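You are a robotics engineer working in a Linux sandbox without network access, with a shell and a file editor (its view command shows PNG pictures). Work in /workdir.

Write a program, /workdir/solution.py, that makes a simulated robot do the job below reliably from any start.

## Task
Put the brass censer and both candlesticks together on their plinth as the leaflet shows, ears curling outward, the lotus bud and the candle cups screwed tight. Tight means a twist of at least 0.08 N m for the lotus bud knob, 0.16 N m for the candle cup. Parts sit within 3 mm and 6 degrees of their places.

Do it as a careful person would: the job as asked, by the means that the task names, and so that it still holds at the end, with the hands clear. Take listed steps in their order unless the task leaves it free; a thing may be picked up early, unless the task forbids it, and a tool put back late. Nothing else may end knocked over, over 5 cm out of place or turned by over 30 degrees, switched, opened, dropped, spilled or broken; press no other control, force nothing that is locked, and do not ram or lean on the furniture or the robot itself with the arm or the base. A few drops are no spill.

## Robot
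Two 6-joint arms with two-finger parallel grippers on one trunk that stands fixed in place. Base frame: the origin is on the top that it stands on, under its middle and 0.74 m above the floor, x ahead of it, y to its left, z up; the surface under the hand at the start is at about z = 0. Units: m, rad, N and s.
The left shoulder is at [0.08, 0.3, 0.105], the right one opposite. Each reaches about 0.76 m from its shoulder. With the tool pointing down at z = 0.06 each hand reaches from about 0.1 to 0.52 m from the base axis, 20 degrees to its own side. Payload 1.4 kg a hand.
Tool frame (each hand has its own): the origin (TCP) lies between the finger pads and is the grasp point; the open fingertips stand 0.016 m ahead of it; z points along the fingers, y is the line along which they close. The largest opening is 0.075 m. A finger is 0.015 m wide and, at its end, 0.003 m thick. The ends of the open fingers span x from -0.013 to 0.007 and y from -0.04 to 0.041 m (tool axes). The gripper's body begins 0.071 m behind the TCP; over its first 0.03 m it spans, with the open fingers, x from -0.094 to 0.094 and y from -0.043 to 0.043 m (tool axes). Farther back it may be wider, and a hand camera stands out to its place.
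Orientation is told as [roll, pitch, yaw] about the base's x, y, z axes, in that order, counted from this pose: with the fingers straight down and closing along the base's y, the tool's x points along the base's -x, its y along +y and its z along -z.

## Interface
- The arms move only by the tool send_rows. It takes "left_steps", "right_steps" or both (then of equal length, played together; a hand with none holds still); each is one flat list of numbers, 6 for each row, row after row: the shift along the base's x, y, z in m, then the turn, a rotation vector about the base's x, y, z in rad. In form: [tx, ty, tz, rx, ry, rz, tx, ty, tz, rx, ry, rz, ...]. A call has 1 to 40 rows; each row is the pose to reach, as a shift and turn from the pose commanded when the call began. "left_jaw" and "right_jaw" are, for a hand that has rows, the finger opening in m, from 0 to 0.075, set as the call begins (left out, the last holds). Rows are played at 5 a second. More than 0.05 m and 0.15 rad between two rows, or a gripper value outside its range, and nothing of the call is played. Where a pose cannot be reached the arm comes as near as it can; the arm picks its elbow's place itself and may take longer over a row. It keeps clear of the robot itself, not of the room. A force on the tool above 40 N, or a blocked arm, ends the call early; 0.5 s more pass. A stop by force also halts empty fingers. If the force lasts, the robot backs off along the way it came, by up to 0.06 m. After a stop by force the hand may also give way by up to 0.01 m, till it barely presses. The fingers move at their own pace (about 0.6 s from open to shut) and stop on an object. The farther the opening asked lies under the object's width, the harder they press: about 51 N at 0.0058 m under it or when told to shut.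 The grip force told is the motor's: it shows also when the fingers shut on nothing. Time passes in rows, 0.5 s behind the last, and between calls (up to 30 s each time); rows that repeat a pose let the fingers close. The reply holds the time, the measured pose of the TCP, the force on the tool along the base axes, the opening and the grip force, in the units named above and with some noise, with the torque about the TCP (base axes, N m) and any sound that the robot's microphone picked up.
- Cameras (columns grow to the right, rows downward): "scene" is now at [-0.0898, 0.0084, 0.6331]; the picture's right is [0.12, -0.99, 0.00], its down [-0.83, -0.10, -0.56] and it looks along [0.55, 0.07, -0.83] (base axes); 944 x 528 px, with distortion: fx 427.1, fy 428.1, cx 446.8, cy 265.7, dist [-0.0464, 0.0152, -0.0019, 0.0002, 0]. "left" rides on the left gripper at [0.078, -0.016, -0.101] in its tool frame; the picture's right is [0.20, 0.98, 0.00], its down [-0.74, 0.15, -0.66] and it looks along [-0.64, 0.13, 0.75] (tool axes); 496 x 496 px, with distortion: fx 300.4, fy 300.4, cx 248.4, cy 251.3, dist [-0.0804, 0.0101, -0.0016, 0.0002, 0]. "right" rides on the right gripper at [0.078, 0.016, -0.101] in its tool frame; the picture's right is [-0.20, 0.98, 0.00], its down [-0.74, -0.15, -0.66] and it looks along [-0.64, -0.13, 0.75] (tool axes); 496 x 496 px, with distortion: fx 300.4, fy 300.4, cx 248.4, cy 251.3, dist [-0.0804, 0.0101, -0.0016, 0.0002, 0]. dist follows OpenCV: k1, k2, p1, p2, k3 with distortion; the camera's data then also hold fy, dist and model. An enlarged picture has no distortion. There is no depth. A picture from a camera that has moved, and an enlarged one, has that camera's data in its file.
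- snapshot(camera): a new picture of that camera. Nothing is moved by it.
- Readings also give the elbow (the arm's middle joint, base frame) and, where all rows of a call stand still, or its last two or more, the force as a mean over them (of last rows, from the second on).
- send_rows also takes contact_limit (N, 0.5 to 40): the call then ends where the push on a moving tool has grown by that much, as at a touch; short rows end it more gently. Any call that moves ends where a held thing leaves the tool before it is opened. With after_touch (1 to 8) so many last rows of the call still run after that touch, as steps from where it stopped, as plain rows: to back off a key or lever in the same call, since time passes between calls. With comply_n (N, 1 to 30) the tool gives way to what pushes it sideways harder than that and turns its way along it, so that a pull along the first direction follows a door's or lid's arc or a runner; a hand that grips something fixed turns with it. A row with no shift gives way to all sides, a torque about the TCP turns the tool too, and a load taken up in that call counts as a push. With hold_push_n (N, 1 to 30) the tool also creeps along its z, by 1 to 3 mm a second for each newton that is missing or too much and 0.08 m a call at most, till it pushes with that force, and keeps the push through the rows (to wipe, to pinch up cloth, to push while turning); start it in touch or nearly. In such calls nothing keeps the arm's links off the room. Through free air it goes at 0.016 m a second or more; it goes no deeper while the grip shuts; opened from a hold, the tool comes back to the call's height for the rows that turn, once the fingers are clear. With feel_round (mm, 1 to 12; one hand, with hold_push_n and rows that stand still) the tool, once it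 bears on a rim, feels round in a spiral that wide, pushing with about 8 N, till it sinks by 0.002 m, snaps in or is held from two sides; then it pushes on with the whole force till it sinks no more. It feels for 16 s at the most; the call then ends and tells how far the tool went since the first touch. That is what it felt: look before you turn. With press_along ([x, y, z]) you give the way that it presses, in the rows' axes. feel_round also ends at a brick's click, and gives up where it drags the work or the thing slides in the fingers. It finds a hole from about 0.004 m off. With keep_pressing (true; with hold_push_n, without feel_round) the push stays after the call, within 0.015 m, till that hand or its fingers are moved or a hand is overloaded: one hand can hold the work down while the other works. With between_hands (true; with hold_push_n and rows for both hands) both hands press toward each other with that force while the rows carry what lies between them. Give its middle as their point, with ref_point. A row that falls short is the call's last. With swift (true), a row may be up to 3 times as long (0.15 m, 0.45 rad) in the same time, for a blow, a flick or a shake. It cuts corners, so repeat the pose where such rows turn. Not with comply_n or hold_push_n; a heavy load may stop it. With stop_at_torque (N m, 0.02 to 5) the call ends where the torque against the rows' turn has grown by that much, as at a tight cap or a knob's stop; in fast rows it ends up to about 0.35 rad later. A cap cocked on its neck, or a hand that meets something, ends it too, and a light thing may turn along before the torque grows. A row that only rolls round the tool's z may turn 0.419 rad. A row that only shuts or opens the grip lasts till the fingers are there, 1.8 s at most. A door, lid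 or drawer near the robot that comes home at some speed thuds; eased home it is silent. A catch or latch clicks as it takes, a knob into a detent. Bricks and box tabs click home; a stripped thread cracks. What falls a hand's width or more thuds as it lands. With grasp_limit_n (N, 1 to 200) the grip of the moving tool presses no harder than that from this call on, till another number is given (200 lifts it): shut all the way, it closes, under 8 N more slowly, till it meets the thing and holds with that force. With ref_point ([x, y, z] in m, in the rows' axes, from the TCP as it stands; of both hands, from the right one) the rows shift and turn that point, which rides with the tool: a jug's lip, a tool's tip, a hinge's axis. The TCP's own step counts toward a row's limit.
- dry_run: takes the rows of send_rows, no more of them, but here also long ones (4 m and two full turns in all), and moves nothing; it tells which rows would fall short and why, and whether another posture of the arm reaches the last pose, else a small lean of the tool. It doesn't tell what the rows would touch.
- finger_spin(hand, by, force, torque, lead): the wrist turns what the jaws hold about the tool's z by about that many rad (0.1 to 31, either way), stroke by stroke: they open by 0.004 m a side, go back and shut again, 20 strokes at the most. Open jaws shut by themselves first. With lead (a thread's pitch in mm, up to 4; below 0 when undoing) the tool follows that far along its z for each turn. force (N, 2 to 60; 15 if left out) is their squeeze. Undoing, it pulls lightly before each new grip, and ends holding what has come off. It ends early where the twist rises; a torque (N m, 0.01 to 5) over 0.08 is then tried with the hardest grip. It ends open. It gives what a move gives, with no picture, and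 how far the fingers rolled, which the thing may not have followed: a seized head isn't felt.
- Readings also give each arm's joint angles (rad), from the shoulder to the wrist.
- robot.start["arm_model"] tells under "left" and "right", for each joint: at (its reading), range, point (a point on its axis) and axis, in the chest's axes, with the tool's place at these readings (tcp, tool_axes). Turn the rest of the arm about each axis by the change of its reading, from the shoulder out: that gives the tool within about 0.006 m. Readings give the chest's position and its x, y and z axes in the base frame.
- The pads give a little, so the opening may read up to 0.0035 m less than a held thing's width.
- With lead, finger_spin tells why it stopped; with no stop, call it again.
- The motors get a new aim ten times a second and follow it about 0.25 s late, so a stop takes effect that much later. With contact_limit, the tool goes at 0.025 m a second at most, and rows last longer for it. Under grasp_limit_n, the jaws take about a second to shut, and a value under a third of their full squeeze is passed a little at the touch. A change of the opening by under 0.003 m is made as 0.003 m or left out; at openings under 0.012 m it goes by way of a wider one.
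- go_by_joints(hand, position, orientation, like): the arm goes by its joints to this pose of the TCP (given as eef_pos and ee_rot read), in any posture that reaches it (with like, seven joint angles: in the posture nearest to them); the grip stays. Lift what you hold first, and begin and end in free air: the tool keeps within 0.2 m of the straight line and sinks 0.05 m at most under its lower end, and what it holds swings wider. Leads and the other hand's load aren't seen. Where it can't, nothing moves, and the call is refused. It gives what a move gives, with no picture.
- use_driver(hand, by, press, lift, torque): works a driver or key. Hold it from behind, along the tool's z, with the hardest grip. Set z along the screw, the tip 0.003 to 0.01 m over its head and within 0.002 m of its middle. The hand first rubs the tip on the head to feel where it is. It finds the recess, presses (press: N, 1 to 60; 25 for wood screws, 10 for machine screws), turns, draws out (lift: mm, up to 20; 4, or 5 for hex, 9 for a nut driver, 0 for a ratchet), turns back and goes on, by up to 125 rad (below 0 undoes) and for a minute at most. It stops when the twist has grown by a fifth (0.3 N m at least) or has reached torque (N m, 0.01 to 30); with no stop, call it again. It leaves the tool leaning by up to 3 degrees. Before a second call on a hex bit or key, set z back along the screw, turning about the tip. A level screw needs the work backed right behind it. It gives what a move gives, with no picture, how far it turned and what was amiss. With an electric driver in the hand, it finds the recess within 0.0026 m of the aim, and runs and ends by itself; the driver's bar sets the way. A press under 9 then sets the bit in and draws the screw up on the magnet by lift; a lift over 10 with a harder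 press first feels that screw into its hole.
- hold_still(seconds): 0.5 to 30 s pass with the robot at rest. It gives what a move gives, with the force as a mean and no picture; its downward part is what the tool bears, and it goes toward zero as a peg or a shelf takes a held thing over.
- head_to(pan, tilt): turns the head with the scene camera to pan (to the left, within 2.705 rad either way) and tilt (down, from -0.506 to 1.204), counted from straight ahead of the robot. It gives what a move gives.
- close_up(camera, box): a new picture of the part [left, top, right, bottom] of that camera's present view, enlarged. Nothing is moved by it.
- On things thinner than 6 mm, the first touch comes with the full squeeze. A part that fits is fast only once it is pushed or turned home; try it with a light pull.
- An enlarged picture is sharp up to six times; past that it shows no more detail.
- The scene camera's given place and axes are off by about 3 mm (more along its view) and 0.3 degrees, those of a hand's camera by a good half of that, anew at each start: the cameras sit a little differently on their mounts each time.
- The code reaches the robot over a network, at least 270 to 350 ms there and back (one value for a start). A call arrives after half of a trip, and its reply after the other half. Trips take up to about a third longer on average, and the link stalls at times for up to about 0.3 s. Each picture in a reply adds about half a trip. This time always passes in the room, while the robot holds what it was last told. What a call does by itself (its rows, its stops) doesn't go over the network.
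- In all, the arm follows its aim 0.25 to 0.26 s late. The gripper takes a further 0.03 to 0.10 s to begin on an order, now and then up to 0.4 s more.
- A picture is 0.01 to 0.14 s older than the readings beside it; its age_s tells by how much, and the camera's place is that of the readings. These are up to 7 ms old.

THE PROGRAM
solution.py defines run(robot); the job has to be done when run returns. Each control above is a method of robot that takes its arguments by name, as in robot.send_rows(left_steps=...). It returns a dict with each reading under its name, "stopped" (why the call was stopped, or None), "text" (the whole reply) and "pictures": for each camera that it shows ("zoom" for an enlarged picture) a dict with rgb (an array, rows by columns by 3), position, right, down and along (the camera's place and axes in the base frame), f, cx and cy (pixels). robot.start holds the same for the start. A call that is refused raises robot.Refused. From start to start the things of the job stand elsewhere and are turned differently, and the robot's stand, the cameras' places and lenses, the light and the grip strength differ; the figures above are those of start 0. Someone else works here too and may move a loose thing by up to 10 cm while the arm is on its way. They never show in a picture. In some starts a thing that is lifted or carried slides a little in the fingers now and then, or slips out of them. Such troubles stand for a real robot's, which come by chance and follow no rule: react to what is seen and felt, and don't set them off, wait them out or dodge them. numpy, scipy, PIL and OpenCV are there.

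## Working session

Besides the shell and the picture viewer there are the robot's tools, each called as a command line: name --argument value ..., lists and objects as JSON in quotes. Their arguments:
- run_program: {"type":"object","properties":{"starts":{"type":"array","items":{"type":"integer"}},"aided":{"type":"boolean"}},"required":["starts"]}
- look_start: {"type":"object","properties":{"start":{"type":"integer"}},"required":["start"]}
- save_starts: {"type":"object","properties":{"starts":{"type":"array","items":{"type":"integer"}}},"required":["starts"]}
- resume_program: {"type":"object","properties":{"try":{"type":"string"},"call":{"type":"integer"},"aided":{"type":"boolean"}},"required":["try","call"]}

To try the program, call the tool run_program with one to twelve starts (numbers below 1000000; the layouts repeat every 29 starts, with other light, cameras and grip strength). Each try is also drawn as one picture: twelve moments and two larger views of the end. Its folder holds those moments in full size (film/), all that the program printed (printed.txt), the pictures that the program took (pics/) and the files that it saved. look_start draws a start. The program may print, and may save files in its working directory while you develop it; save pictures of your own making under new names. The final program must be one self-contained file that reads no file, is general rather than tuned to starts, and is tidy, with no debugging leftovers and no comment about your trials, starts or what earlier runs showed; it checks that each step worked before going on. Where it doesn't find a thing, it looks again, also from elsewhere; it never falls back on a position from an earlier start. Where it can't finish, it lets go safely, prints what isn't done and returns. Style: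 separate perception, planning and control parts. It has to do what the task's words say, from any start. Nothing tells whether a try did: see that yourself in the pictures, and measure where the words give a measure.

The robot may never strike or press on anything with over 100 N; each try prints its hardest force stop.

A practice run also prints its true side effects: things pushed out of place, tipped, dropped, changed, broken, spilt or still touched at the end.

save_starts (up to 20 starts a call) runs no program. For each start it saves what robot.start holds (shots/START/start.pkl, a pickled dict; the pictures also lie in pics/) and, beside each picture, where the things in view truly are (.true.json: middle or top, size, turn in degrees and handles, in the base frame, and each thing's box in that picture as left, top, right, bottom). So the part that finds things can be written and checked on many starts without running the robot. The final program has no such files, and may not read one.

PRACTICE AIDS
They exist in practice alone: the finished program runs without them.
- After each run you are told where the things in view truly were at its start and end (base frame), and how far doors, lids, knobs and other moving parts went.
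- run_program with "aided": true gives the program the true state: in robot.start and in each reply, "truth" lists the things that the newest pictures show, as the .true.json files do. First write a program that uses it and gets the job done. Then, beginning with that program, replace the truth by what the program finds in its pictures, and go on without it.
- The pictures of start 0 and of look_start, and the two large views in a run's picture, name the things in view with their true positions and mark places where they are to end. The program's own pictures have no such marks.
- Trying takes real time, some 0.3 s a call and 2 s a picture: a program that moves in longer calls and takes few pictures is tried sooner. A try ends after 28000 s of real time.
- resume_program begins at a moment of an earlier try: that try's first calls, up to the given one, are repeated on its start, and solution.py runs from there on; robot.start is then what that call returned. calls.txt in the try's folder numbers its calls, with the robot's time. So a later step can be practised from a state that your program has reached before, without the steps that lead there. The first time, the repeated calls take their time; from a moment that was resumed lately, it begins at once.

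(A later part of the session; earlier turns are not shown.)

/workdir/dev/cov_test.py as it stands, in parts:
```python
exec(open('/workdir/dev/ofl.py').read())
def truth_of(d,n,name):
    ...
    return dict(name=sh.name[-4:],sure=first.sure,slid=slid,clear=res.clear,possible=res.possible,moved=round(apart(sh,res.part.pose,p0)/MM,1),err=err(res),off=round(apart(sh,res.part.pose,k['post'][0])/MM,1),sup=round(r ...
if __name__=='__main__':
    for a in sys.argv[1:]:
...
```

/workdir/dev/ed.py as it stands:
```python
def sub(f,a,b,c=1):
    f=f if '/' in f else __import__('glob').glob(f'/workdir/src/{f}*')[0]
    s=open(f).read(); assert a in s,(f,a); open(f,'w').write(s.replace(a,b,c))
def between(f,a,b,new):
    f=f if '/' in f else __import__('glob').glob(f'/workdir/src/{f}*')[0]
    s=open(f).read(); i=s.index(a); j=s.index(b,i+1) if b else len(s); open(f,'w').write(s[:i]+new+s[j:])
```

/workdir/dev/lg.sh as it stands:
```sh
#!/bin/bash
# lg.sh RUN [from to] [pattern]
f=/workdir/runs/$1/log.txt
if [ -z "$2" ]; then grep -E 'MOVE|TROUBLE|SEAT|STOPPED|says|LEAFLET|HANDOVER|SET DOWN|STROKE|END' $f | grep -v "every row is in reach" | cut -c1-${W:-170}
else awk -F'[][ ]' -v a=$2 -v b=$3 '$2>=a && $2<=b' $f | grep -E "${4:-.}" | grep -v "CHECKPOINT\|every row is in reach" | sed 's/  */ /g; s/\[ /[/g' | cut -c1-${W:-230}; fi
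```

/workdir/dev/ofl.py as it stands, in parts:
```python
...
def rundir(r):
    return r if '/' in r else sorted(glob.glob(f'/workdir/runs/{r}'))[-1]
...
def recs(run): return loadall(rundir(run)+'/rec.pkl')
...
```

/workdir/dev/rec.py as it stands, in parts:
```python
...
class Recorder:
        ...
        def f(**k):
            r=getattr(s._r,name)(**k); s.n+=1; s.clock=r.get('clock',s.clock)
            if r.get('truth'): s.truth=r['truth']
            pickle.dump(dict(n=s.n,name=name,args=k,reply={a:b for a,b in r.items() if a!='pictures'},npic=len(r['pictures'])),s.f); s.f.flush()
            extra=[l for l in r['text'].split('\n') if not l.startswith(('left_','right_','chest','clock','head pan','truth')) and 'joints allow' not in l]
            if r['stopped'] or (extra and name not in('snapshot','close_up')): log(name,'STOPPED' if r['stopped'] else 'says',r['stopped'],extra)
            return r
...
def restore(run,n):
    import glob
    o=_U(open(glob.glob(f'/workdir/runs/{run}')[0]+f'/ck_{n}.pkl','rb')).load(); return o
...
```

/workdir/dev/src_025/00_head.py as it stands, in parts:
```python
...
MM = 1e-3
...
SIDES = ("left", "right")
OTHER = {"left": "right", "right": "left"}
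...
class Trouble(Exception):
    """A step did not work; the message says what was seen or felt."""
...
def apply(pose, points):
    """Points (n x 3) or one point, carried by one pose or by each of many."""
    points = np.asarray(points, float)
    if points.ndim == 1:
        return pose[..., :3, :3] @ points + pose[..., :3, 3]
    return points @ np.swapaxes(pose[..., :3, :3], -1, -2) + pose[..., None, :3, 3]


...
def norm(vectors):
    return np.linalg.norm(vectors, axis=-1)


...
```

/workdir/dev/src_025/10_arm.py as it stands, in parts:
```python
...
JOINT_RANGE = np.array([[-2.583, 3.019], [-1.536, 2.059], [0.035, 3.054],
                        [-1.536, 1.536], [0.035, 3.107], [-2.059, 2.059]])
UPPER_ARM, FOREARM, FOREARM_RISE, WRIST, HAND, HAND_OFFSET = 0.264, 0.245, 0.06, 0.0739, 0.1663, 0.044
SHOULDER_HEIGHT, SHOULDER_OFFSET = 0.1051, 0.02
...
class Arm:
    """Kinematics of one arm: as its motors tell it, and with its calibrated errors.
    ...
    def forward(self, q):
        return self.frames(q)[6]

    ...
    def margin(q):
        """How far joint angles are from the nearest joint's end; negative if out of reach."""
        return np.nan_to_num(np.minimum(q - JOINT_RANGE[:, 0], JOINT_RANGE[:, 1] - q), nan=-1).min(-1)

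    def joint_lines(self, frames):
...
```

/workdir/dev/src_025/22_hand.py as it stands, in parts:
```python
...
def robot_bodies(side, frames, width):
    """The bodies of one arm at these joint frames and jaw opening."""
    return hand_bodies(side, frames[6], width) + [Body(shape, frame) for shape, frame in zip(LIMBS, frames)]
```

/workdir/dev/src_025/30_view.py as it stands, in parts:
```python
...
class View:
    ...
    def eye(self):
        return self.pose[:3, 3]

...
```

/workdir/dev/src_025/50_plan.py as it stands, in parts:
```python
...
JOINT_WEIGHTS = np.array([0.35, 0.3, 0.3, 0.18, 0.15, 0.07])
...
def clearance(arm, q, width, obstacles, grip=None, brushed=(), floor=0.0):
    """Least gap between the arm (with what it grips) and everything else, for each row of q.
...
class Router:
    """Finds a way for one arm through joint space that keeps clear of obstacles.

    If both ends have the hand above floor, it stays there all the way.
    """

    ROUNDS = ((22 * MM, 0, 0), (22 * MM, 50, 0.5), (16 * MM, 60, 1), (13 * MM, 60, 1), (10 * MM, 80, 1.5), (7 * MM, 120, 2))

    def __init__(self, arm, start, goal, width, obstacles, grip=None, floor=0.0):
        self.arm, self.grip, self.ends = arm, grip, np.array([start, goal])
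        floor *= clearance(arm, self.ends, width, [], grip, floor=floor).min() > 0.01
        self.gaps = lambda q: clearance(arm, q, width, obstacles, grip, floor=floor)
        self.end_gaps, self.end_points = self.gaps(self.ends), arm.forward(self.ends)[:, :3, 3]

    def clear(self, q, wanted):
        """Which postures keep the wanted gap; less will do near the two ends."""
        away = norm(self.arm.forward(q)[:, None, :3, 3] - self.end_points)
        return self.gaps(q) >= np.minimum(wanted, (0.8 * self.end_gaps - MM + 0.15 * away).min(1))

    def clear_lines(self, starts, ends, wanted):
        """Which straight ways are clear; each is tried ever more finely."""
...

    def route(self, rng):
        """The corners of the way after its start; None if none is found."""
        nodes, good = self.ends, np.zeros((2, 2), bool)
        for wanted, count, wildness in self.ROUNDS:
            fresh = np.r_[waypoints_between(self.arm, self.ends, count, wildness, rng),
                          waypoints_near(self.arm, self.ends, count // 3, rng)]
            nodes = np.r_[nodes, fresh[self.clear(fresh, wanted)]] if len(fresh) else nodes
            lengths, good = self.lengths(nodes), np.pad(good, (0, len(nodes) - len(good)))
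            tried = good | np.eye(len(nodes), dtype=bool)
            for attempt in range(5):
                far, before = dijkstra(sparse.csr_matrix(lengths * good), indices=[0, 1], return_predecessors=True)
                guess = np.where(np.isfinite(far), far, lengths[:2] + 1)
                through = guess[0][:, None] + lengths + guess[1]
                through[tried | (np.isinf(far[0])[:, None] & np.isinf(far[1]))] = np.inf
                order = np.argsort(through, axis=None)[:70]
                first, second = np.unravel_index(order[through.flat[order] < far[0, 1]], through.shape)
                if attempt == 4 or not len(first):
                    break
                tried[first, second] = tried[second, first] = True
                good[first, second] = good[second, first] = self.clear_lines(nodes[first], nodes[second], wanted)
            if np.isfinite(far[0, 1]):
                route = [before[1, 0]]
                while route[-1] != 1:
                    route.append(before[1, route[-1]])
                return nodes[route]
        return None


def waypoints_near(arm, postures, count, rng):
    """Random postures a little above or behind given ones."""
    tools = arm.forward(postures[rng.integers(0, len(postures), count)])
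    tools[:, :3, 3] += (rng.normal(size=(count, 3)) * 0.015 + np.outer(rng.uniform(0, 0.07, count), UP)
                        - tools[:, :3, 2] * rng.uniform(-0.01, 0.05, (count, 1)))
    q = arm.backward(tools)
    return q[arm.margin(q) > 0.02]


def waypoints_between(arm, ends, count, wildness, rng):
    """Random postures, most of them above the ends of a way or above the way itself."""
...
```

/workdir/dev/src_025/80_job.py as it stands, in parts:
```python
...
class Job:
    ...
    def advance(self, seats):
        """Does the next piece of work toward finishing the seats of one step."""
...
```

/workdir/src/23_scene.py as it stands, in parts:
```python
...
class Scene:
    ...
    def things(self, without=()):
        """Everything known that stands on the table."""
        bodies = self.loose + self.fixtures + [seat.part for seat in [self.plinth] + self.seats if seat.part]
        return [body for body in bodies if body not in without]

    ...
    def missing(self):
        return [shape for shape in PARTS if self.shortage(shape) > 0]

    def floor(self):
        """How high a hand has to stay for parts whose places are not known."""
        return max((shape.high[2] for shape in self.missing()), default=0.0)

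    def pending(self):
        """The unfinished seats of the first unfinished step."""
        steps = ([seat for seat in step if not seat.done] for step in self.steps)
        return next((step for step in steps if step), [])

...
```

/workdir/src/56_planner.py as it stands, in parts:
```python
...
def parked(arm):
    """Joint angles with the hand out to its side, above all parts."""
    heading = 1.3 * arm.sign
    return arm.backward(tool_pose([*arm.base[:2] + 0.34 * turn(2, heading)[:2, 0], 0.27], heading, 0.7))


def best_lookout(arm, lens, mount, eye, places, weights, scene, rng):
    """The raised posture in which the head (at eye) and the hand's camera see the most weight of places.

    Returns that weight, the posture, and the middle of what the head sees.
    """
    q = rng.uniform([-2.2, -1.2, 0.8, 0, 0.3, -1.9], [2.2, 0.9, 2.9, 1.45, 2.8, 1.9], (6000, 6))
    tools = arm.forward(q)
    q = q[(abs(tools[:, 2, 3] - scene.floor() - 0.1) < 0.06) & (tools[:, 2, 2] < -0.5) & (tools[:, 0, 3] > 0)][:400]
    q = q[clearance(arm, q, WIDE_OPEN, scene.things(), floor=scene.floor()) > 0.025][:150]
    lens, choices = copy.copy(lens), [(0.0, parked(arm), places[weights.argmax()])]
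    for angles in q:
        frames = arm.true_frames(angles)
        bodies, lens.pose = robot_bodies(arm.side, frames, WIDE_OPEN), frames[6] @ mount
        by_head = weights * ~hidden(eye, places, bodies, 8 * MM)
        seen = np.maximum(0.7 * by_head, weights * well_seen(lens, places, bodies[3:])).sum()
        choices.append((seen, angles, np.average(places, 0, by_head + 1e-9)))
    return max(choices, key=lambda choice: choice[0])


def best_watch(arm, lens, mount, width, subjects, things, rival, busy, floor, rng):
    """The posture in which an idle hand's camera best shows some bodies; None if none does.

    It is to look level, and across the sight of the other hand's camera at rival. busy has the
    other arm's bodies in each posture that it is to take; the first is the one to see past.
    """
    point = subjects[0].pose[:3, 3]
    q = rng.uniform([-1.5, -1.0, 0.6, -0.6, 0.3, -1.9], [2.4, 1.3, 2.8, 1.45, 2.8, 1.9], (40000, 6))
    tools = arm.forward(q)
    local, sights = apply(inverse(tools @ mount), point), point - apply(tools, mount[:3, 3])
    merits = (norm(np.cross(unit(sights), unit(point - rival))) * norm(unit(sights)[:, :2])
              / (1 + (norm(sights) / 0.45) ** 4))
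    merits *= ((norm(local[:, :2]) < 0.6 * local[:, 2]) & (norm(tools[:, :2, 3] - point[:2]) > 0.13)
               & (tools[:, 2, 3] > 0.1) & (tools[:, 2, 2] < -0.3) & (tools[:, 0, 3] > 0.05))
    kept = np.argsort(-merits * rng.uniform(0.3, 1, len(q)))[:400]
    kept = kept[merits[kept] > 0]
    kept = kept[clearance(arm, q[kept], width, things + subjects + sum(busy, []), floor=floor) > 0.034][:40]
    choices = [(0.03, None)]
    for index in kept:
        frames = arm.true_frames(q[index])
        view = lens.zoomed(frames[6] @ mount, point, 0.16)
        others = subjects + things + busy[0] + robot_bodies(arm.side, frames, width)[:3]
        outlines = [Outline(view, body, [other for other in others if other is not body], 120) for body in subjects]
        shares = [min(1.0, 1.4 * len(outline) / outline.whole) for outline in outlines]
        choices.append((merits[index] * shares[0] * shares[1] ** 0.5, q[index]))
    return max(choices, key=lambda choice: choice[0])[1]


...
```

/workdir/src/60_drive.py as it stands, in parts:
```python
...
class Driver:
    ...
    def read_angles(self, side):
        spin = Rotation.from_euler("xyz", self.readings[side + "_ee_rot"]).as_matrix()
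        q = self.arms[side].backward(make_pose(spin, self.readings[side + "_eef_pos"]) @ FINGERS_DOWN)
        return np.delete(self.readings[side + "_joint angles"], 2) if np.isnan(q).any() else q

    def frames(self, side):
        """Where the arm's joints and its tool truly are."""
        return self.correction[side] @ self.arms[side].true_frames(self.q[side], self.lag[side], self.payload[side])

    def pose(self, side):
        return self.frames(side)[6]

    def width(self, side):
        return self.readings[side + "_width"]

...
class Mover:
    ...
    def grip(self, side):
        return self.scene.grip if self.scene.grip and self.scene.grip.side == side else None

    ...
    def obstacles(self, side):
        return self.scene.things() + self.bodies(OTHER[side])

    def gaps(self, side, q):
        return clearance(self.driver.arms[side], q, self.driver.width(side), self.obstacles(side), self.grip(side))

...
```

```bash
cd /workdir && cat > /tmp/r1.py <<'E'
exec(open('/workdir/dev/ofl.py').read())
def why(J,side,q,width,grip=None):
    arm=J.driver.arms[side]; obs=J.mover.obstacles(side)
    base=clearance(arm,q[None],width,[],grip)[0]
    L=sorted([(round(clearance(arm,q[None],width,[b],grip)[0]/MM,1),b.shape.name,b.pose[:3,3].round(2).tolist()) for b in obs])[:3]
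    return round(base/MM,1),L
def hook(J):
    def route(side,goal,jaw=0.0):
        d=J.driver; w=max(jaw,d.width(side)); g=J.mover.grip(side)
        print(' route',side,'q',d.q[side].round(2),'tool',d.pose(side)[:3,3].round(3),'->',goal.round(2),d.arms[side].forward(goal)[:3,3].round(3),'floor',J.scene.floor())
        print('   start',why(J,side,d.q[side],w,g)); print('   goal',why(J,side,goal,w,g))
        J.last=(side,goal,w,g)
        ok=[]
        for i in range(3):
            t=time.time(); c=Router(d.arms[side],d.q[side],goal,w,J.mover.obstacles(side),g,J.scene.floor()).route(J.mover.rng); ok.append((c is not None,round(time.time()-t,1)))
        print('   ',ok)
        raise Trouble('stop')
    J.mover.route=route
if __name__=='__main__':
  for run,n in (('026_start15',361),('026_start14',196),('026_start12',632)):
    J=restore(run,n); hook(J); print(run,'engaged',J.hands.engaged,'missing',J.scene.missing())
    try: J.advance(J.scene.pending())
    except Trouble as e: print(e)
    except Exception as e: print('EXC',repr(e))
E
python3 /tmp/r1.py
```

```text
026_start15 engaged {} missing []
  LOG STROKE left 3.0 23 [255. 315. 180.] 4.0
 route right q [1.39 0.49 0.99 1.13 2.35 0.84] tool [0.228 0.149 0.224] -> [-1.3  -0.1   1.44  1.1   1.57 -0.  ] [ 0.151 -0.628  0.27 ] floor 0.0
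   start (np.float64(20.5), [(np.float64(-1.2), 'forearm', [0.14, 0.27, 0.35]), (np.float64(13.2), 'upper arm', [0.05, 0.31, 0.1]), (np.float64(17.2), 'finger', [0.07, 0.17, 0.42])])
   goal (np.float64(40.0), [(np.float64(40.0), 'candle cup', [0.43, 0.52, 0.0]), (np.float64(40.0), 'candle cup', [0.49, -0.23, 0.0]), (np.float64(40.0), 'candlestick foot', [0.26, 0.29, 0.02])])
    [(True, 0.2), (True, 0.2), (True, 0.2)]
stop
026_start14 engaged {} missing []
 route left q [-0.52  0.65  1.27  1.2   0.92  1.56] tool [0.504 0.397 0.107] -> [ 2.66 -0.25  2.29  1.34  2.14 -1.03] [-0.001  0.131  0.12 ] floor 0.0
   start (np.float64(40.0), [(np.float64(14.3), 'leaflet', [0.56, 0.11, 0.0]), (np.float64(37.5), 'fluted stem', [0.48, 0.51, 0.0]), (np.float64(40.0), 'candle cup', [0.39, 0.54, 0.0])])
   goal (np.float64(30.3), [(np.float64(20.0), 'plinth', [0.15, 0.14, 0.0]), (np.float64(30.3), 'candle cup', [0.39, 0.54, 0.0]), (np.float64(30.3), 'candle cup', [0.41, -0.0, 0.0])])
    [(False, 1.7), (False, 2.3), (False, 1.6)]
stop
026_start12 engaged {} missing []
  LOG MOVE censer ear [ 0.33  -0.183  0.005] right 0 23 1.6 (True, array([0.265, 0.002, 0.095]))
 route left q [ 1.8  -0.98  2.35  1.04  2.42  1.84] tool [0.126 0.109 0.198] -> [-1.3  -0.1   1.44  1.1   1.57 -0.  ] [0.151 0.628 0.27 ] floor 0.0
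   start (np.float64(40.0), [(np.float64(40.0), 'candle cup', [0.33, -0.46, 0.0]), (np.float64(40.0), 'candle cup', [0.45, 0.51, 0.0]), (np.float64(40.0), 'candlestick foot', [0.26, -0.08, 0.02])])
   goal (np.float64(40.0), [(np.float64(40.0), 'candle cup', [0.33, -0.46, 0.0]), (np.float64(40.0), 'candle cup', [0.45, 0.51, 0.0]), (np.float64(40.0), 'candlestick foot', [0.26, -0.08, 0.02])])
    [(True, 0.6), (False, 1.0), (True, 0.5)]
stop
```

View /workdir/runs/026_start14/film.png

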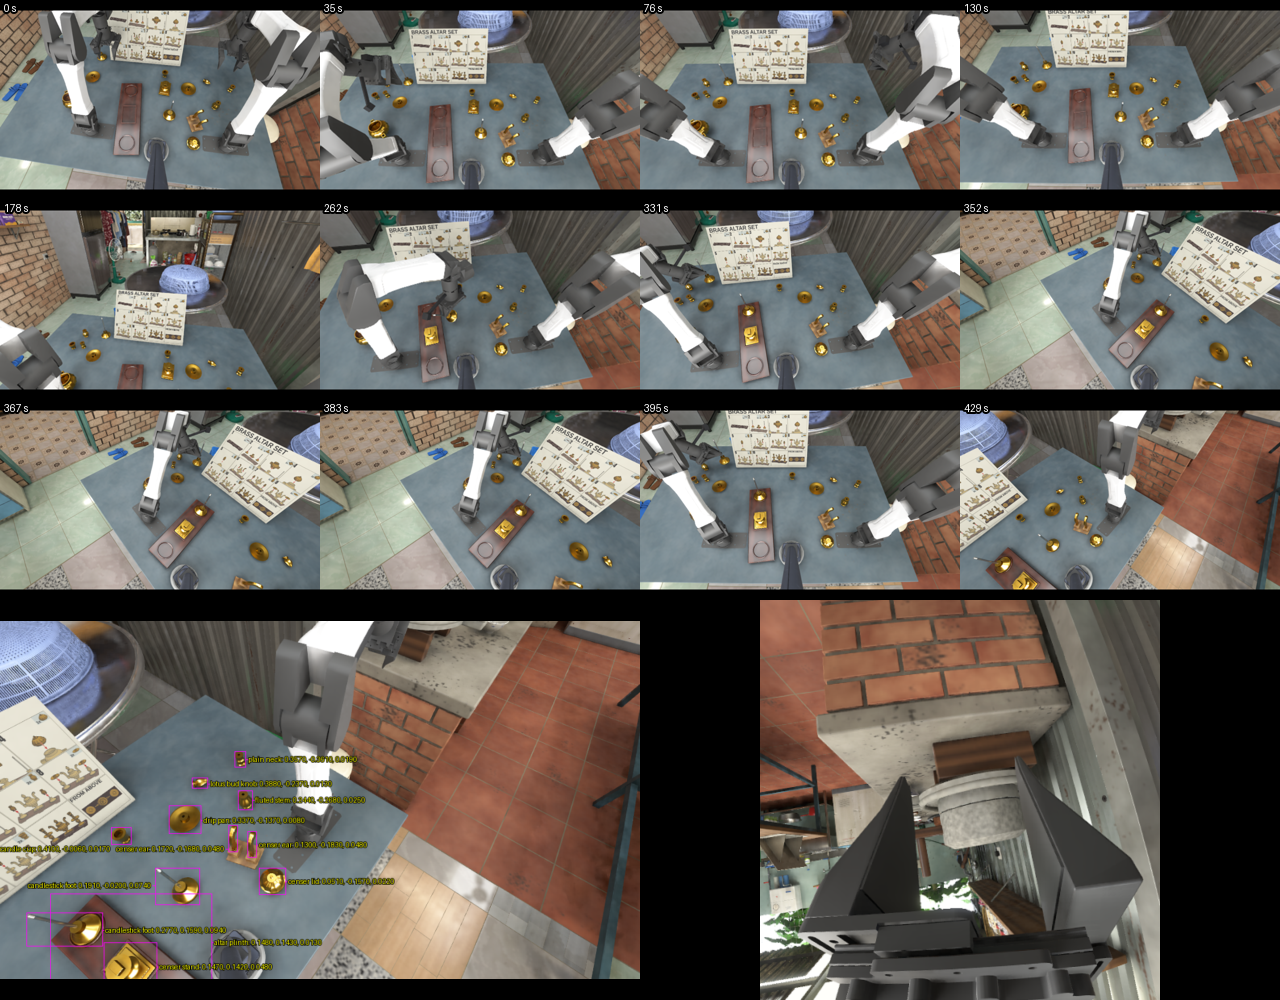

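```bash
cd /workdir && cat > /tmp/r2.py <<'E'
__name__='x'
exec(open('/tmp/r1.py').read())
for run,n in (('026_start15',362),('026_start14',239),('026_start12',633)):
    J=restore(run,n); hook(J); print(run,'engaged',J.hands.engaged,'missing',J.scene.missing())
    try: J.advance(J.scene.pending())
    except Trouble as e: print(e)
    except Exception as e: print('EXC',repr(e))
E
sed -i 's/^__name__=.*//' /tmp/r2.py; sed -i "s/^if __name__=='__main__':/if 'r1' in sys.argv[0]:/" /tmp/r1.py; python3 /tmp/r2.py; W=220 dev/lg.sh 026_start15 320 340 | grep -v "settle\| grip " | tail; W=220 dev/lg.sh 026_start12 600 640 | grep -v "settle\| grip " | tail -22
```

```text
026_start15 engaged {} missing []
  LOG STROKE left 3.0 23 [210. 315. 180.] 4.6
 route left q [-2.68 -0.4   1.61  3.1   2.   -2.21] tool [0.075 0.189 0.386] -> [ 0.49 -0.21  1.54  1.48  1.29 -0.7 ] [0.26  0.173 0.24 ] floor 0.0
   start (np.float64(0.0), [(np.float64(0.0), 'candle cup', [0.43, 0.52, 0.0]), (np.float64(0.0), 'candle cup', [0.49, -0.23, 0.0]), (np.float64(0.0), 'candlestick foot', [0.26, 0.29, 0.02])])
   goal (np.float64(40.0), [(np.float64(33.0), 'lotus bud', [0.27, 0.16, 0.17]), (np.float64(40.0), 'candle cup', [0.43, 0.52, 0.0]), (np.float64(40.0), 'candle cup', [0.49, -0.23, 0.0])])
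    [(False, 1.8), (False, 2.0), (False, 1.9)]
stop
026_start14 engaged {} missing []
 route left q [-0.52  0.66  1.26  1.2   0.92  1.56] tool [0.506 0.397 0.109] -> [ 2.66 -0.25  2.29  1.34  2.14 -1.03] [-0.001  0.131  0.12 ] floor 0.0
   start (np.float64(40.0), [(np.float64(14.6), 'leaflet', [0.56, 0.11, 0.0]), (np.float64(39.5), 'fluted stem', [0.48, 0.51, 0.0]), (np.float64(40.0), 'candle cup', [0.39, 0.54, 0.0])])
   goal (np.float64(30.3), [(np.float64(20.0), 'plinth', [0.15, 0.14, 0.0]), (np.float64(30.3), 'candle cup', [0.39, 0.54, 0.0]), (np.float64(30.3), 'candle cup', [0.41, -0.0, 0.0])])
    [(False, 1.7), (False, 1.6), (False, 1.6)]
stop
026_start12 engaged {} missing []
  LOG MOVE censer ear [ 0.33  -0.183  0.005] right 0 23 1.6 (True, array([0.265, 0.002, 0.095]))
 route left q [ 1.79 -1.    2.32  0.97  2.42  1.83] tool [0.124 0.101 0.222] -> [-1.3  -0.1   1.44  1.1   1.57 -0.  ] [0.151 0.628 0.27 ] floor 0.0
   start (np.float64(40.0), [(np.float64(40.0), 'candle cup', [0.33, -0.46, 0.0]), (np.float64(40.0), 'candle cup', [0.45, 0.51, 0.0]), (np.float64(40.0), 'candlestick foot', [0.26, -0.08, 0.02])])
   goal (np.float64(40.0), [(np.float64(40.0), 'candle cup', [0.33, -0.46, 0.0]), (np.float64(40.0), 'candle cup', [0.45, 0.51, 0.0]), (np.float64(40.0), 'candlestick foot', [0.26, -0.08, 0.02])])
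    [(True, 0.6), (False, 1.0), (True, 1.0)]
stop
[321 523s] MOVE lotus bud [0.446 -0.209 0.01 ] right 0 52 1.2 (True, array([0.266, 0.161, 0.168]))
[324 534s] scan scene [(' cup', 1.0, 0.75, 0.17)]
[325 534s] scan right []
[328 538s] locate s bud [0.9 -0.8 -0.1 -0.7 -0.3 -0.8] 0.84 81:0.82,176:0.85 ERR[-0.7 0.5 -0.6] cam[-0.8 -0.2 -0.3]
[331 543s] at grasp [0.4 1.2 -1.2 0.1 -0.1 0.3]
[332 545s] shut 0.0236 54.2
[333 547s] lifted [-0.7 0.3 -1.1 -0.1 0.2 -0.1] 0.0236
[337 552s] scan scene []
[338 552s] scan right [(' cup', 1.0, 0.67, 0.22), ('neck', 0.73, 0.66, 0.24)]
[339 556s] watch left [-0.2 0.02 0.22]
[600 1102s] scan right []
[601 1108s] watch left [-0.16 -0.01 0.11]
[613 1122s] miss [0.1 -0.4 1.9 -0.8 0.1 0.6] 0.0076
[614 1125s] down 15 [0.7 -0.2 -0.5 -0.4 0. -0.1]
[615 1127s] home [0.6 -0.8 3.2 0.6 -0.5 -0.3] [-3.6, -3.4, -0.2]
[624 1135s] miss [-0.1 0.2 1.2 0.7 -0. 0.4] 0.0076
[625 1138s] down 15 [0.6 -0. 0.1 -0.1 -0.3 -0. ]
[626 1140s] home [0.5 -0.3 3.1 0.4 -0.4 -0.1] [1.7, 2.6, 3.8]
[632 1145s] inspect r ear [0.5 0.6 0.4 -1.4 -0.2 -1.1] 0.83 63:0.84,96:0.84,49:0.80 ERR[1.5 0.7 -1.3] | stack [0.2 -0.1 -0. 0. -0. 0.1] 0.78 169:0.73,90:0.80,155:0.82 cam[0.3 -0. -0.2] cam[0.2 0.3 -0.1]
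[632 1145s] inspect r ear [0.2 0.3 0.9 -1.8 -0.1 -1.5] 0.85 64:0.86,96:0.86,51:0.81 ERR[1.3 0.6 -0.9] | stack [0.2 -0.1 -0. -0. -0. 0.1] 0.78 166:0.73,90:0.80,156:0.83 cam[0.1 -0. -0.1] cam[0.1 0.2 0.1]
[632 1145s] SEAT censer ear [0.8 0.4 1.5] 1.5
[632 1145s] MOVE censer ear [0.33 -0.183 0.005] right 0 23 1.6 (True, array([0.265, 0.002, 0.095]))
[632 1145s] TROUBLE the left arm has no clear way
[632 1145s] MOVE censer ear [0.33 -0.183 0.005] right 0 23 1.6 (True, array([0.265, 0.002, 0.095]))
[632 1145s] TROUBLE the left arm has no clear way
[633 1153s] TROUBLE the left arm has no clear way
[633 1153s] TROUBLE the left arm has no clear way
[633 1153s] TROUBLE the left arm has no clear way
[640 1170s] plinth linth [3.3 0.7 -0. 0. 0. 0.2] 0.89 125:0.89,90:0.89,101:0.89 ERR[0.3 -0.3 3.5]
```

```bash
cd /workdir && cat > /tmp/r3.py <<'E'
exec(open('/workdir/dev/ofl.py').read())
import collections
A={s:Arm(s) for s in SIDES}
def rad(a,q): 
    w=apply(a.forward(q),[-HAND_OFFSET,0,-HAND])-a.base; return w[:2]@[np.cos(-a.sign*q[0]),np.sin(-a.sign*q[0])]
for r in recs('026_start15'):
    if 335<=r['n']<=362 and r['name'] in('send_rows','go_by_joints'):
        print(r['n'],r['name'],[k for k in r['args'] if 'steps' in k],np.round(r['reply']['left_joint angles'],2),np.round(r['reply']['right_joint angles'],2),round(rad(A['left'],np.delete(r['reply']['left_joint angles'],2)),3))
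for d in sorted(glob.glob('/workdir/runs/02[56]_start*')):
    m=[min(rad(A[s],np.delete(r['reply'][s+'_joint angles'],2)) for s in SIDES) for r in recs(d) if r['name']=='send_rows']
    print(d[-11:],np.sort(m)[:4].round(3))
E
python3 /tmp/r3.py
```

```text
336 send_rows ['right_steps'] [-1.3  -0.1   0.    1.44  1.11  1.57 -0.  ] [ 0.8   0.66  0.    0.88  1.35  1.13 -1.21] 0.265
339 send_rows ['right_steps'] [-1.3  -0.1   0.    1.44  1.11  1.57 -0.  ] [ 0.93  0.78  0.    0.47  1.46  0.73 -1.01] 0.266
340 send_rows ['left_steps'] [ 0.46 -0.99  0.    1.52  1.43  1.14  0.94] [ 0.93  0.78  0.    0.47  1.46  0.73 -1.01] -0.059
344 send_rows ['right_steps'] [ 0.47 -0.99  0.    1.53  1.43  1.14  0.94] [ 0.94  0.7   0.    0.72  1.3   0.72 -1.01] -0.059
345 send_rows ['right_steps'] [ 0.47 -0.99  0.    1.53  1.43  1.14  0.94] [ 0.93  0.69  0.    0.74  1.28  0.72 -1.01] -0.059
346 send_rows ['right_steps'] [ 0.47 -0.99  0.    1.53  1.43  1.14  0.94] [ 0.93  0.68  0.    0.76  1.27  0.72 -1.01] -0.059
350 send_rows ['right_steps'] [ 0.47 -0.99  0.    1.53  1.43  1.14  0.94] [ 0.94  0.67  0.    0.78  1.25  0.73 -1.01] -0.059
354 send_rows ['right_steps'] [ 0.47 -0.99  0.    1.53  1.43  1.14  0.94] [ 0.92  0.66  0.    0.81  1.23  0.71 -1.01] -0.059
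355 send_rows ['right_steps'] [ 0.47 -0.99  0.    1.53  1.43  1.14  0.94] [1.33 0.52 0.   1.06 0.99 2.31 0.76] -0.059
356 send_rows ['right_steps'] [ 0.47 -0.99  0.    1.53  1.43  1.14  0.94] [1.33 0.52 0.   1.06 0.98 2.31 0.76] -0.059
357 send_rows ['right_steps'] [ 0.47 -0.99  0.    1.53  1.43  1.14  0.94] [1.33 0.52 0.   1.06 0.98 2.31 0.76] -0.059
358 send_rows ['right_steps'] [ 0.47 -0.99  0.    1.53  1.43  1.14  0.94] [1.4  0.49 0.   1.   1.13 2.34 0.84] -0.059
362 send_rows ['right_steps'] [ 0.47 -0.99  0.    1.53  1.43  1.14  0.94] [-1.29 -0.09  0.    1.43  1.1   1.58  0.  ] -0.059
/025_start1 [0.055 0.055 0.055 0.055]
025_start10 [0.045 0.045 0.045 0.045]
025_start11 [0.099 0.099 0.099 0.099]
025_start13 [0.07 0.07 0.07 0.07]
025_start19 [0.066 0.066 0.066 0.066]
/025_start2 [0.042 0.042 0.043 0.043]
025_start21 [0.095 0.095 0.095 0.095]
025_start27 [0.04 0.04 0.04 0.04]
025_start33 [0.093 0.097 0.1   0.103]
025_start35 [0.101 0.101 0.101 0.101]
026_start12 [0.057 0.075 0.078 0.078]
026_start14 [0.186 0.187 0.201 0.201]
026_start15 [-0.059 -0.059 -0.059 -0.059]
026_start32 [0.072 0.072 0.072 0.072]
026_start38 [0.081 0.081 0.081 0.081]
026_start40 [0.034 0.034 0.034 0.034]
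/026_start5 [0.061 0.061 0.061 0.061]
026_start62 [0.088 0.089 0.089 0.089]
/026_start7 [0.045 0.058 0.058 0.058]
/026_start8 [0.081 0.081 0.081 0.081]
```

```bash
cd /workdir && python3 - <<'E'
exec(open('dev/ed.py').read())
sub('10','''        """How far joint angles are from the nearest joint's end; negative if out of reach."""
        return np.nan_to_num(np.minimum(q - JOINT_RANGE[:, 0], JOINT_RANGE[:, 1] - q), nan=-1).min(-1)
''','''        """How far joint angles are from a joint's end, and the wrist from the first axis; negative if out of reach."""
        leans = np.cumsum(q[..., 1:4], -1)
        outreach = SHOULDER_OFFSET + np.sin(leans) @ [UPPER_ARM, FOREARM, WRIST] - FOREARM_RISE * np.cos(leans[..., 1])
        to_ends = np.minimum(q - JOINT_RANGE[:, 0], JOINT_RANGE[:, 1] - q).min(-1)
        return np.nan_to_num(np.minimum(to_ends, 5 * (outreach - 0.03)), nan=-1)
''')
sub('60','''        return np.delete(self.readings[side + "_joint angles"], 2) if np.isnan(q).any() else q
''','''        told = np.delete(self.readings[side + "_joint angles"], 2)
        return q if (abs(q - told) < 0.05).all() else told
''')
sub('56','''    q = q[(abs(tools[:, 2, 3] - scene.floor() - 0.1) < 0.06) & (tools[:, 2, 2] < -0.5) & (tools[:, 0, 3] > 0)][:400]
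''','''    q = q[(abs(tools[:, 2, 3] - scene.floor() - 0.1) < 0.06) & (tools[:, 2, 2] < -0.5) & (tools[:, 0, 3] > 0)]
    q = q[arm.margin(q) > 0.08][:400]
''')
sub('56','''(tools[:, 2, 2] < -0.3) & (tools[:, 0, 3] > 0.05))''','''(tools[:, 2, 2] < -0.3) & (tools[:, 0, 3] > 0.05) & (arm.margin(q) > 0.08))''')
E
cat > /tmp/rb.py <<'E'
exec(open('/workdir/dev/ofl.py').read())
# router benchmark
rng=np.random.default_rng(1); cases=[]
def grab(run,n):
    J=restore(run,n)
    def route(side,goal,jaw=0.0):
        d=J.driver; cases.append((run,d.arms[side],d.q[side],goal,max(jaw,d.width(side)),J.mover.obstacles(side),J.mover.grip(side),0.0)); raise Trouble('x')
    J.mover.route=route
    try: J.advance(J.scene.pending())
    except Trouble: pass
    return J
grab('026_start14',196); grab('026_start12',632)
hard=cases*5
for run,n in(('026_start14',182),('026_start12',632),('026_start7',None),('026_start62',None)):
    n=n or sorted(int(f.split('_')[-1][:-4]) for f in glob.glob(rundir(run)+'/ck_*'))[-8]
    J=restore(run,n)
    for side in SIDES:
        arm=J.driver.arms[side]; o=OTHER[side]; obs=J.scene.things()+robot_bodies(o,J.driver.arms[o].frames(parked(J.driver.arms[o])),0.075)
        q=rng.uniform([-1.5,-1.2,0.6,-0.6,0.3,-1.9],[2.9,1.3,2.8,1.45,2.8,1.9],(6000,6)); T=arm.forward(q)
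        q=q[(T[:,2,3]<0.22)&(T[:,2,2]<-0.4)&(arm.margin(q)>0.05)&(T[:,0,3]>-0.03)]; q=q[clearance(arm,q,0.05,obs)>0.006]
        back=q[q[:,0]>1.6]
        for i in range(3): hard.append((run+' back',arm,q[i],back[i],0.05,obs,None,0.0))
        for i in range(3): hard.append((run+' any',arm,q[i+3],q[i+6],0.05,obs,None,0.0))
res=collections.defaultdict(list)
for name,*c in hard:
    t=time.process_time(); R=Router(*c); r=R.route(rng); t=time.process_time()-t
    if r is None: res[name].append(f'FAIL/{t:.1f}')
    else:
        P=np.r_[[c[1]],r]; dense=np.concatenate([np.linspace(a,b,40) for a,b in zip(P,P[1:])]); g=R.gaps(dense); far=norm(c[0].forward(dense)[:,None,:3,3]-R.end_points).min(1)>0.1
        res[name].append(f'{norm(np.diff(P,axis=0)*JOINT_WEIGHTS).sum():.1f},{g[far].min(initial=1)/MM:.0f}/{t:.1f}')
for k,v in res.items(): print(k,*v)
E
python3 /tmp/rb.py
```

```text
  LOG MOVE censer ear [ 0.33  -0.183  0.005] right 0 23 1.6 (True, array([0.265, 0.002, 0.095]))
026_start14 FAIL/1.8 FAIL/1.7 FAIL/1.7 FAIL/1.8 FAIL/1.6
026_start12 1.2,13/0.9 1.2,8/1.1 FAIL/1.1 1.2,11/0.7 1.2,8/1.2
026_start14 back FAIL/1.6 1.1,15/3.2 0.8,23/0.4 1.0,40/0.3 0.7,40/0.0 0.8,33/0.1
026_start14 any 0.6,1000/0.4 0.6,1000/0.7 0.3,23/0.2 0.5,40/0.0 1.2,40/0.0 0.4,31/0.0
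026_start12 back 0.7,39/0.0 FAIL/1.8 0.9,28/0.2 0.8,40/0.0 FAIL/1.3 1.1,40/0.0
026_start12 any 0.7,40/0.0 0.7,23/0.2 0.3,40/0.0 0.2,40/0.0 0.5,32/0.0 1.0,24/0.2
026_start7 back FAIL/0.9 1.3,23/0.2 0.9,29/0.2 1.5,17/0.7 1.4,15/0.6 0.9,34/0.2
026_start7 any 0.4,40/0.0 0.5,40/0.0 0.9,40/0.0 0.5,23/0.2 0.5,40/0.0 0.4,31/0.2
026_start62 back 1.2,22/0.2 FAIL/1.2 FAIL/0.7 1.1,40/0.0 1.0,30/0.4 1.3,40/0.3
026_start62 any 0.2,34/0.0 0.8,31/0.4 0.3,1000/0.0 0.5,27/0.3 0.3,25/0.1 0.4,1000/0.0
```

```bash
cd /workdir && cp src/50_plan.py /tmp/50_old.py && python3 - <<'E'
exec(open('dev/ed.py').read())
sub('50','''    ROUNDS = ((22 * MM, 0, 0), (22 * MM, 50, 0.5), (16 * MM, 60, 1), (13 * MM, 60, 1), (10 * MM, 80, 1.5), (7 * MM, 120, 2))
''','''    GAPS = np.array([22, 22, 20, 18, 16, 14, 12, 10, 8, 7]) * MM
''')
sub('50','''        return self.gaps(q) >= np.minimum(wanted, (0.8 * self.end_gaps - MM + 0.15 * away).min(1))
''','''        roomy = self.gaps(q) >= np.minimum(wanted, (0.8 * self.end_gaps - MM + 0.15 * away).min(1))
        return roomy & (self.arm.margin(q) >= min(0.0, self.arm.margin(self.ends).min()))
''')
between('50','''    def route(self, rng):''','''def waypoints_near(''','''    def waypoints(self, wildness, reached, rng):
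        """Random postures to try; the wilder ones fold the arm, or branch off from those reached so far."""
        count = int(40 * wildness)
        branches = np.concatenate([nodes[rng.integers(0, len(nodes), count // 2)] for nodes in reached])
        branches += rng.normal(size=branches.shape) * rng.uniform(0.01, 0.08, (len(branches), 1)) / JOINT_WEIGHTS ** 0.8
        q = np.r_[waypoints_between(self.arm, self.ends, 50, wildness, rng), waypoints_near(self.arm, self.ends, 16, rng),
                  folded_waypoints(self.arm, self.ends, count, rng), branches[self.arm.margin(branches) > 0.05]]
        return q

    @staticmethod
    def shortcuts(far, lengths, tried):
        """The untried pairs of postures that promise the shortest way, given how far each is from the two ends."""
        guess = np.where(np.isfinite(far), far, lengths[:2] + 1)
        through = guess[0][:, None] + lengths + guess[1]
        through[tried | (np.isinf(far[0])[:, None] & np.isinf(far[1]))] = np.inf
        order = np.argsort(through, axis=None)[:70]
        return np.unravel_index(order[through.flat[order] < far[0, 1]], through.shape)

    @staticmethod
    def outposts(far, lengths, tried):
        """The nearest untried pairs of postures of which only one has been reached from an end."""
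        pairs = []
        for reached in np.isfinite(far):
            steps = np.where(reached[:, None] & ~reached & ~tried, lengths, np.inf)
            pairs += [(steps[:, node].argmin(), node) for node in np.argsort(steps.min(0))[:50] if steps[:, node].min() < np.inf]
        return np.array(pairs, int).reshape(-1, 2).T

    def route(self, rng):
        """The corners of the way after its start; None if none is found."""
        nodes, good, far = self.ends, np.zeros((2, 2), bool), np.where(np.eye(2), 0, np.inf)
        for index, wanted in enumerate(self.GAPS):
            if index:
                fresh = self.waypoints(min(0.4 * index, 2), [nodes[np.isfinite(row)] for row in far], rng)
                nodes = np.r_[nodes, fresh[self.clear(fresh, wanted)]]
            lengths, good = self.lengths(nodes), np.pad(good, (0, len(nodes) - len(good)))
            tried = good | np.eye(len(nodes), dtype=bool)
            for attempt in range(8):
                far, before = dijkstra(sparse.csr_matrix(lengths * good), indices=[0, 1], return_predecessors=True)
                choose = self.outposts if attempt in (1, 2, 3, 4) and np.isinf(far[0, 1]) else self.shortcuts
                first, second = choose(far, lengths, tried)
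                if attempt == 7 or not len(first):
                    break
                tried[first, second] = tried[second, first] = True
                good[first, second] = good[second, first] = self.clear_lines(nodes[first], nodes[second], wanted)
            if np.isfinite(far[0, 1]):
                route = [before[1, 0]]
                while route[-1] != 1:
                    route.append(before[1, route[-1]])
                return nodes[route]
        return None


''')
open('src/50_plan.py','a').write('''def folded_waypoints(arm, ends, count, rng):
    """Random postures with the hand drawn in and raised, at headings between those of the ends of a way."""
    q = ends[0] + rng.uniform(-0.1, 1.1, (count * 6, 1)) * (ends[1] - ends[0]) + rng.normal(size=(count * 6, 6)) * 0.15
    q[:, 1:4] = rng.uniform([-1.2, 1.2, 0.5], [0, 2.6, 1.45], (count * 6, 3))
    out = arm.forward(q)[:, :3, 3] - arm.base
    return q[(arm.margin(q) > 0.08) & (norm(out[:, :2]) < 0.24) & (abs(out[:, 2] - 0.13) < 0.08)][:count]


''')
E
tail -32 src/50_plan.py | head -12; python3 /tmp/rb.py
```

```text
def waypoints_near(arm, postures, count, rng):
    """Random postures a little above or behind given ones."""
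    tools = arm.forward(postures[rng.integers(0, len(postures), count)])
    tools[:, :3, 3] += (rng.normal(size=(count, 3)) * 0.015 + np.outer(rng.uniform(0, 0.07, count), UP)
                        - tools[:, :3, 2] * rng.uniform(-0.01, 0.05, (count, 1)))
    q = arm.backward(tools)
    return q[arm.margin(q) > 0.02]


def waypoints_between(arm, ends, count, wildness, rng):
    """Random postures, most of them above the ends of a way or above the way itself."""
    share = np.clip(rng.uniform(-0.7, 1.7, (count * 3, 1)), 0, 1)
  LOG MOVE censer ear [ 0.33  -0.183  0.005] right 0 23 1.6 (True, array([0.265, 0.002, 0.095]))
026_start14 1.6,26/0.7 1.5,28/0.8 1.7,33/0.6 1.4,24/1.2 1.7,20/2.3
026_start12 1.2,22/0.5 1.4,27/0.4 1.2,23/0.1 1.2,22/0.1 1.2,22/0.3
026_start14 back 1.0,23/0.9 1.1,33/0.2 0.8,25/0.4 1.0,40/0.3 0.7,40/0.0 0.8,35/0.1
026_start14 any 0.7,1000/0.3 0.6,1000/0.6 0.3,33/0.1 0.5,40/0.0 1.2,40/0.0 0.4,31/0.0
026_start12 back 0.7,39/0.0 1.7,35/0.3 0.9,25/0.4 0.8,40/0.0 0.8,22/0.4 1.1,40/0.0
026_start12 any 0.7,40/0.0 0.7,26/0.2 0.3,40/0.0 0.2,40/0.0 0.5,32/0.0 1.0,25/0.3
026_start7 back 1.7,38/0.4 1.3,37/0.2 0.9,22/0.2 1.5,23/0.4 1.3,25/0.6 0.9,25/0.5
026_start7 any 0.4,40/0.0 0.5,40/0.0 0.9,40/0.0 0.5,28/0.2 0.5,40/0.0 0.4,24/0.2
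026_start62 back 1.2,28/0.2 1.4,26/0.4 1.5,20/1.4 1.1,40/0.0 1.0,24/0.3 1.3,40/0.6
026_start62 any 0.2,34/0.0 0.8,26/0.3 0.3,1000/0.0 0.4,23/0.3 0.3,40/0.1 0.4,1000/0.0
```

```bash
cd /workdir && W=200 dev/lg.sh 026_start32 535 640 | grep -v "settle\|scan\|CHECK" | awk '!/ grip /||(++c%12==1)' | head -70
```

```text
[539 954s] locate r ear [-0.4 -0.4 -0.4 -1. -1. -1. ] 0.76 78:0.85,170:0.71 ERR[-0.4 -1.3 -1.4] cam[-0.8 -0.4 -0. ]
[539 954s] locate r ear [-1.4 -0.8 -0.2 -0.7 -0.7 5.4] 0.71 78:0.76,176:0.69 ERR[-0.1 -1.6 -1.3] cam[-0.5 -0.8 0.1]
[539 954s] locate r ear [-2.9 3.2 -0. 1.9 1.6 -3.4] 0.66 87:0.81,160:0.57 ERR[-1.1 -0.1 -2.1] cam[0.3 0. -0.2]
[539 954s] locate r ear [-2.1 -1.6 0. -0.6 -0.3 10. ] 0.57 74:0.73,182:0.50 ERR[0.1 -2.3 -1.1] cam[-0.3 -1.3 0.3]
[539 954s] locate r ear [-2.9 4.1 -0.6 1.2 1.2 -7.7] 0.54 95:0.62,157:0.48 ERR[-1.8 0.9 -2.4] cam[-0.1 1.1 -0.6]
[539 954s] locate r ear [-2.4 -3.3 1.3 -2.3 0.5 7. ] 0.31 72:0.56,193:0.21 ERR[-0.9 -3.3 0.5] cam[1.2 -0.9 0.1]
[539 954s] locate r ear [3.7 0.5 1.4 0.4 -0.7 -3.5] 0.41 74:0.45,126:0.38 ERR[4.8 -1.2 0.2] cam[2.4 3.5 -1. ]
[542 959s] at grasp [-0.5 0.7 0.6 -0.1 -0.3 0.1]
[543 961s] shut 0.0076 54.1
[544 963s] lifted [0.9 0.4 -0.5 0. 0.2 0.1] 0.0076
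[546 963s] grip r ear [-0.1 -0.7 0.8 -0.3 0. 1. ] 0.83 61:0.81,65:0.84 ERR[1. -2.1 -0.7] cam[0.2 -0.2 0.3]
[548 963s] tenon [[1.0, 0.96, 0.03], [0.92, 0.89, 0.02]]
[552 968s] blob right [0.273 -0.305 0.02 ] 0.015 None
[553 972s] watch left [-0.09 0.13 0.03]
[564 986s] miss [0.6 0.9 2.3 0.1 -0.1 -0. ] 0.0076
[569 990s] miss [0.2 -0.2 1.8 -0.1 -0.3 -0.3] 0.0076
[570 994s] down 15 [-0.4 -0.8 -1.2 -0.2 -0.1 -0.3]
[571 996s] home [-0.3 -0.7 4.3 0.1 -0.9 -0. ] [-1.2, -1.4, 6.6]
[577 1000s] miss [0.3 1.2 4.2 0.2 0. 0.3] 0.0076
[581 1003s] miss [-0.1 -0.1 4. 0.2 0.1 0.1] 0.0076
[582 1007s] down 15 [0.3 0.4 4.4 0.4 -0.5 -0.2]
[583 1009s] home [-1.4 0.6 18.1 1.7 -1.8 0.3] [-0.1, -4.5, 13.7]
[591 1015s] miss [0.3 -0.2 2. 0.1 0. -0.1] 0.0076
[592 1019s] down 15 [0.1 0.3 1.6 -0.1 -0.2 -0.1]
[593 1021s] home [0. 0.3 4.7 0.2 -0.5 -0. ] [0.3, -0.6, 6.6]
[602 1029s] miss [0.5 0.1 2.6 0.1 0.1 0.3] 0.0076
[603 1033s] down 15 [1.3 -0.2 5.3 0.2 -0.5 -0. ]
[610 1038s] miss [0.4 0.6 2.8 0.2 0.1 -0. ] 0.0076
[611 1042s] down 15 [-0.5 -0.3 4.1 0.3 -0.4 -0. ]
[612 1044s] home [-2.4 -0.3 17.6 1.6 -1.8 0.1] [-2.2, -5.4, 11.7]
[619 1049s] miss [0.9 0.4 1.5 0.1 0. 0.2] 0.0076
[623 1052s] miss [0.2 -0.1 2.7 0.1 -0.1 -0.1] 0.0076
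[624 1056s] down 15 [-0.5 0.1 4.3 0. -0.5 -0. ]
[625 1058s] home [-0. -0.5 4.5 0.1 -0.8 -0.2] [-0.8, -0.9, 6.3]
[626 1060s] TROUBLE the censer ear does not go into its seat
[631 1069s] watch left [-0.07 0.12 0.05]
[640 1080s] grip r ear [0.4 0.4 -0.7 0.1 -0. -0. ] 0.84 62:0.84,75:0.84,43:0.85 ERR[0.4 -1.3 -1.1] | stack [-0. -0. 0. -0. 0. -0.] 0.69 192:0.66,91:0.79,102:0.66 cam[-0.1 -0. -0.1] cam[-0. 0.1 -0.1]
[640 1080s] miss [0.6 0.7 3.3 0.2 -0.1 0.2] 0.0076
```

```bash
cd /workdir && W=200 dev/lg.sh 026_start40 545 670 | grep -v "settle\|scan\|CHECK" | awk '!/ grip /||(++c%12==1)' | head -60
```

```text
[545 1052s] blob right [0.114 -0.447 0.02 ] 0.01 None
[548 1057s] locate r ear [-0.4 -0.3 0. 0.3 0.6 0.7] 0.87 159:0.87 ERR[1.1 -2.6 -1. ] cam[0.1 0. -0. ]
[551 1062s] at grasp [-0. 0.4 0.1 0.1 0.1 -0. ]
[552 1064s] shut 0.0083 56.5
[553 1066s] lifted [0.2 -0.2 -0.6 0.1 0.1 -0. ] 0.0083
[555 1066s] grip r ear [-2.1 -0.9 1.1 -1.2 0.9 0.1] 0.86 107:0.86 ERR[0.8 -3.2 -0.2] cam[-0. 0. 0.]
[557 1066s] tenon [[0.0, 0.0, 0.0], [1.0, 0.99, 0.01]]
[557 1066s] HANDOVER 7.0 6 [0.392 -0.002 0.25 ]
[562 1084s] offered r ear [0.3 0.1 1.5 -0.4 -0.1 0.1] 0.66 94:0.66 ERR[2.2 0.2 0.4] cam[-0.1 -0. -0.8]
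[564 1087s] at grasp [0.1 0.5 0. 0.1 0.1 -0. ]
[565 1089s] shut 0.0076 55.8
[572 1096s] HANDOVER 4.3 0 [0.224 0.018 0.292]
[578 1115s] offered r ear [0.8 -0.2 -0.7 -0. 0.1 0.8] 0.74 129:0.74 ERR[1. -1.3 0.3] cam[-0.5 0.1 0.4]
[580 1119s] at grasp [0.2 0. 0.5 -0.2 0. -0. ]
[581 1125s] shut 0.0122 56.2
[581 1125s] TROUBLE the fingers have not shut on the censer ear
[584 1130s] HANDOVER 4.4 0 [0.23 -0.033 0.306]
[590 1150s] offered r ear [0.8 0.8 -0.9 0. 0. 0.3] 0.68 125:0.68 ERR[2.1 -0.2 0.2] cam[-0.4 -0.4 0.5]
[592 1154s] at grasp [0.4 0.1 -0.2 -0. -0.1 0.1]
[593 1160s] shut 0.0129 56.4
[593 1160s] TROUBLE the fingers have not shut on the censer ear
[600 1165s] plinth linth [2.6 -2.4 -0. 0. 0. -0.9] 0.88 92:0.88,85:0.88,121:0.88 ERR[-0.4 -1.4 3.5]
[606 1176s] HANDOVER 4.4 0 [0.28 0.008 0.312]
[612 1193s] offered r ear [0.8 0.5 -0.5 -0.3 0.2 0.4] 0.74 123:0.74 ERR[0.6 -0.5 0.1] cam[-0.4 -0.3 0.3]
[614 1197s] at grasp [0.1 -0.6 0.2 0.1 -0.1 -0. ]
[615 1204s] shut 0.0125 55.9
[615 1204s] TROUBLE the fingers have not shut on the censer ear
[622 1209s] plinth linth [2.4 -2.1 -0. 0. 0. -0.9] 0.88 71:0.88,69:0.89,122:0.88 ERR[-0.6 -1.1 3.5]
[628 1220s] HANDOVER 4.6 0 [0.252 -0.027 0.301]
[634 1238s] offered r ear [0.2 0.5 0.9 0.1 -0.1 0.7] 0.84 122:0.84 ERR[1. 0.2 0.8] cam[-0.1 -0.3 -0.5]
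[636 1241s] at grasp [-0.3 -0.8 -0. 0. -0.1 0.1]
[637 1243s] shut 0.0073 56.0
[649 1264s] watch left [-0.1 0.22 0.03]
[659 1278s] miss [-0.4 -0.1 2.4 -0.3 0.1 -0.2] 0.0073
[660 1282s] down 15 [0.6 -0.5 0.1 -0.3 -0. -0.3]
[661 1284s] home [0.5 -0.7 2.5 0.1 -0.8 -0.3] [0.0, -0.6, 5.8]
[667 1289s] inspect r ear [-0. -1. 0.1 1.1 -1.2 2.4] 0.78 46:0.70,94:0.81 ERR[0. -0.4 -1.5] | stack [-0. 0.3 0. -0. 0. -0. ] 0.70 194:0.66,78:0.69,96:0.79 cam[0. 0. 0.1] cam[-0.1 0.1 -0.3]
[667 1289s] inspect r ear [0.2 -1. 0.5 1.5 -1.4 3.1] 0.79 44:0.71,95:0.82 ERR[0.3 -0.8 -1.2] | stack [-0. 0.2 0. -0. 0. -0. ] 0.69 197:0.65,80:0.67,99:0.79 cam[0. 0. 0.1] cam[-0.1 0.2 -0.2]
[667 1289s] SEAT censer ear [1.3 0.1 2.1] 1.6
[667 1289s] MOVE fluted stem [0.258 0.303 0. ] left 0 30 0.8 (True, array([0.263, -0.076, 0.056]))
[667 1289s] TROUBLE the right arm has no clear way
[667 1289s] MOVE fluted stem [0.258 0.303 0. ] left 0 30 0.8 (True, array([0.263, -0.076, 0.056]))
```

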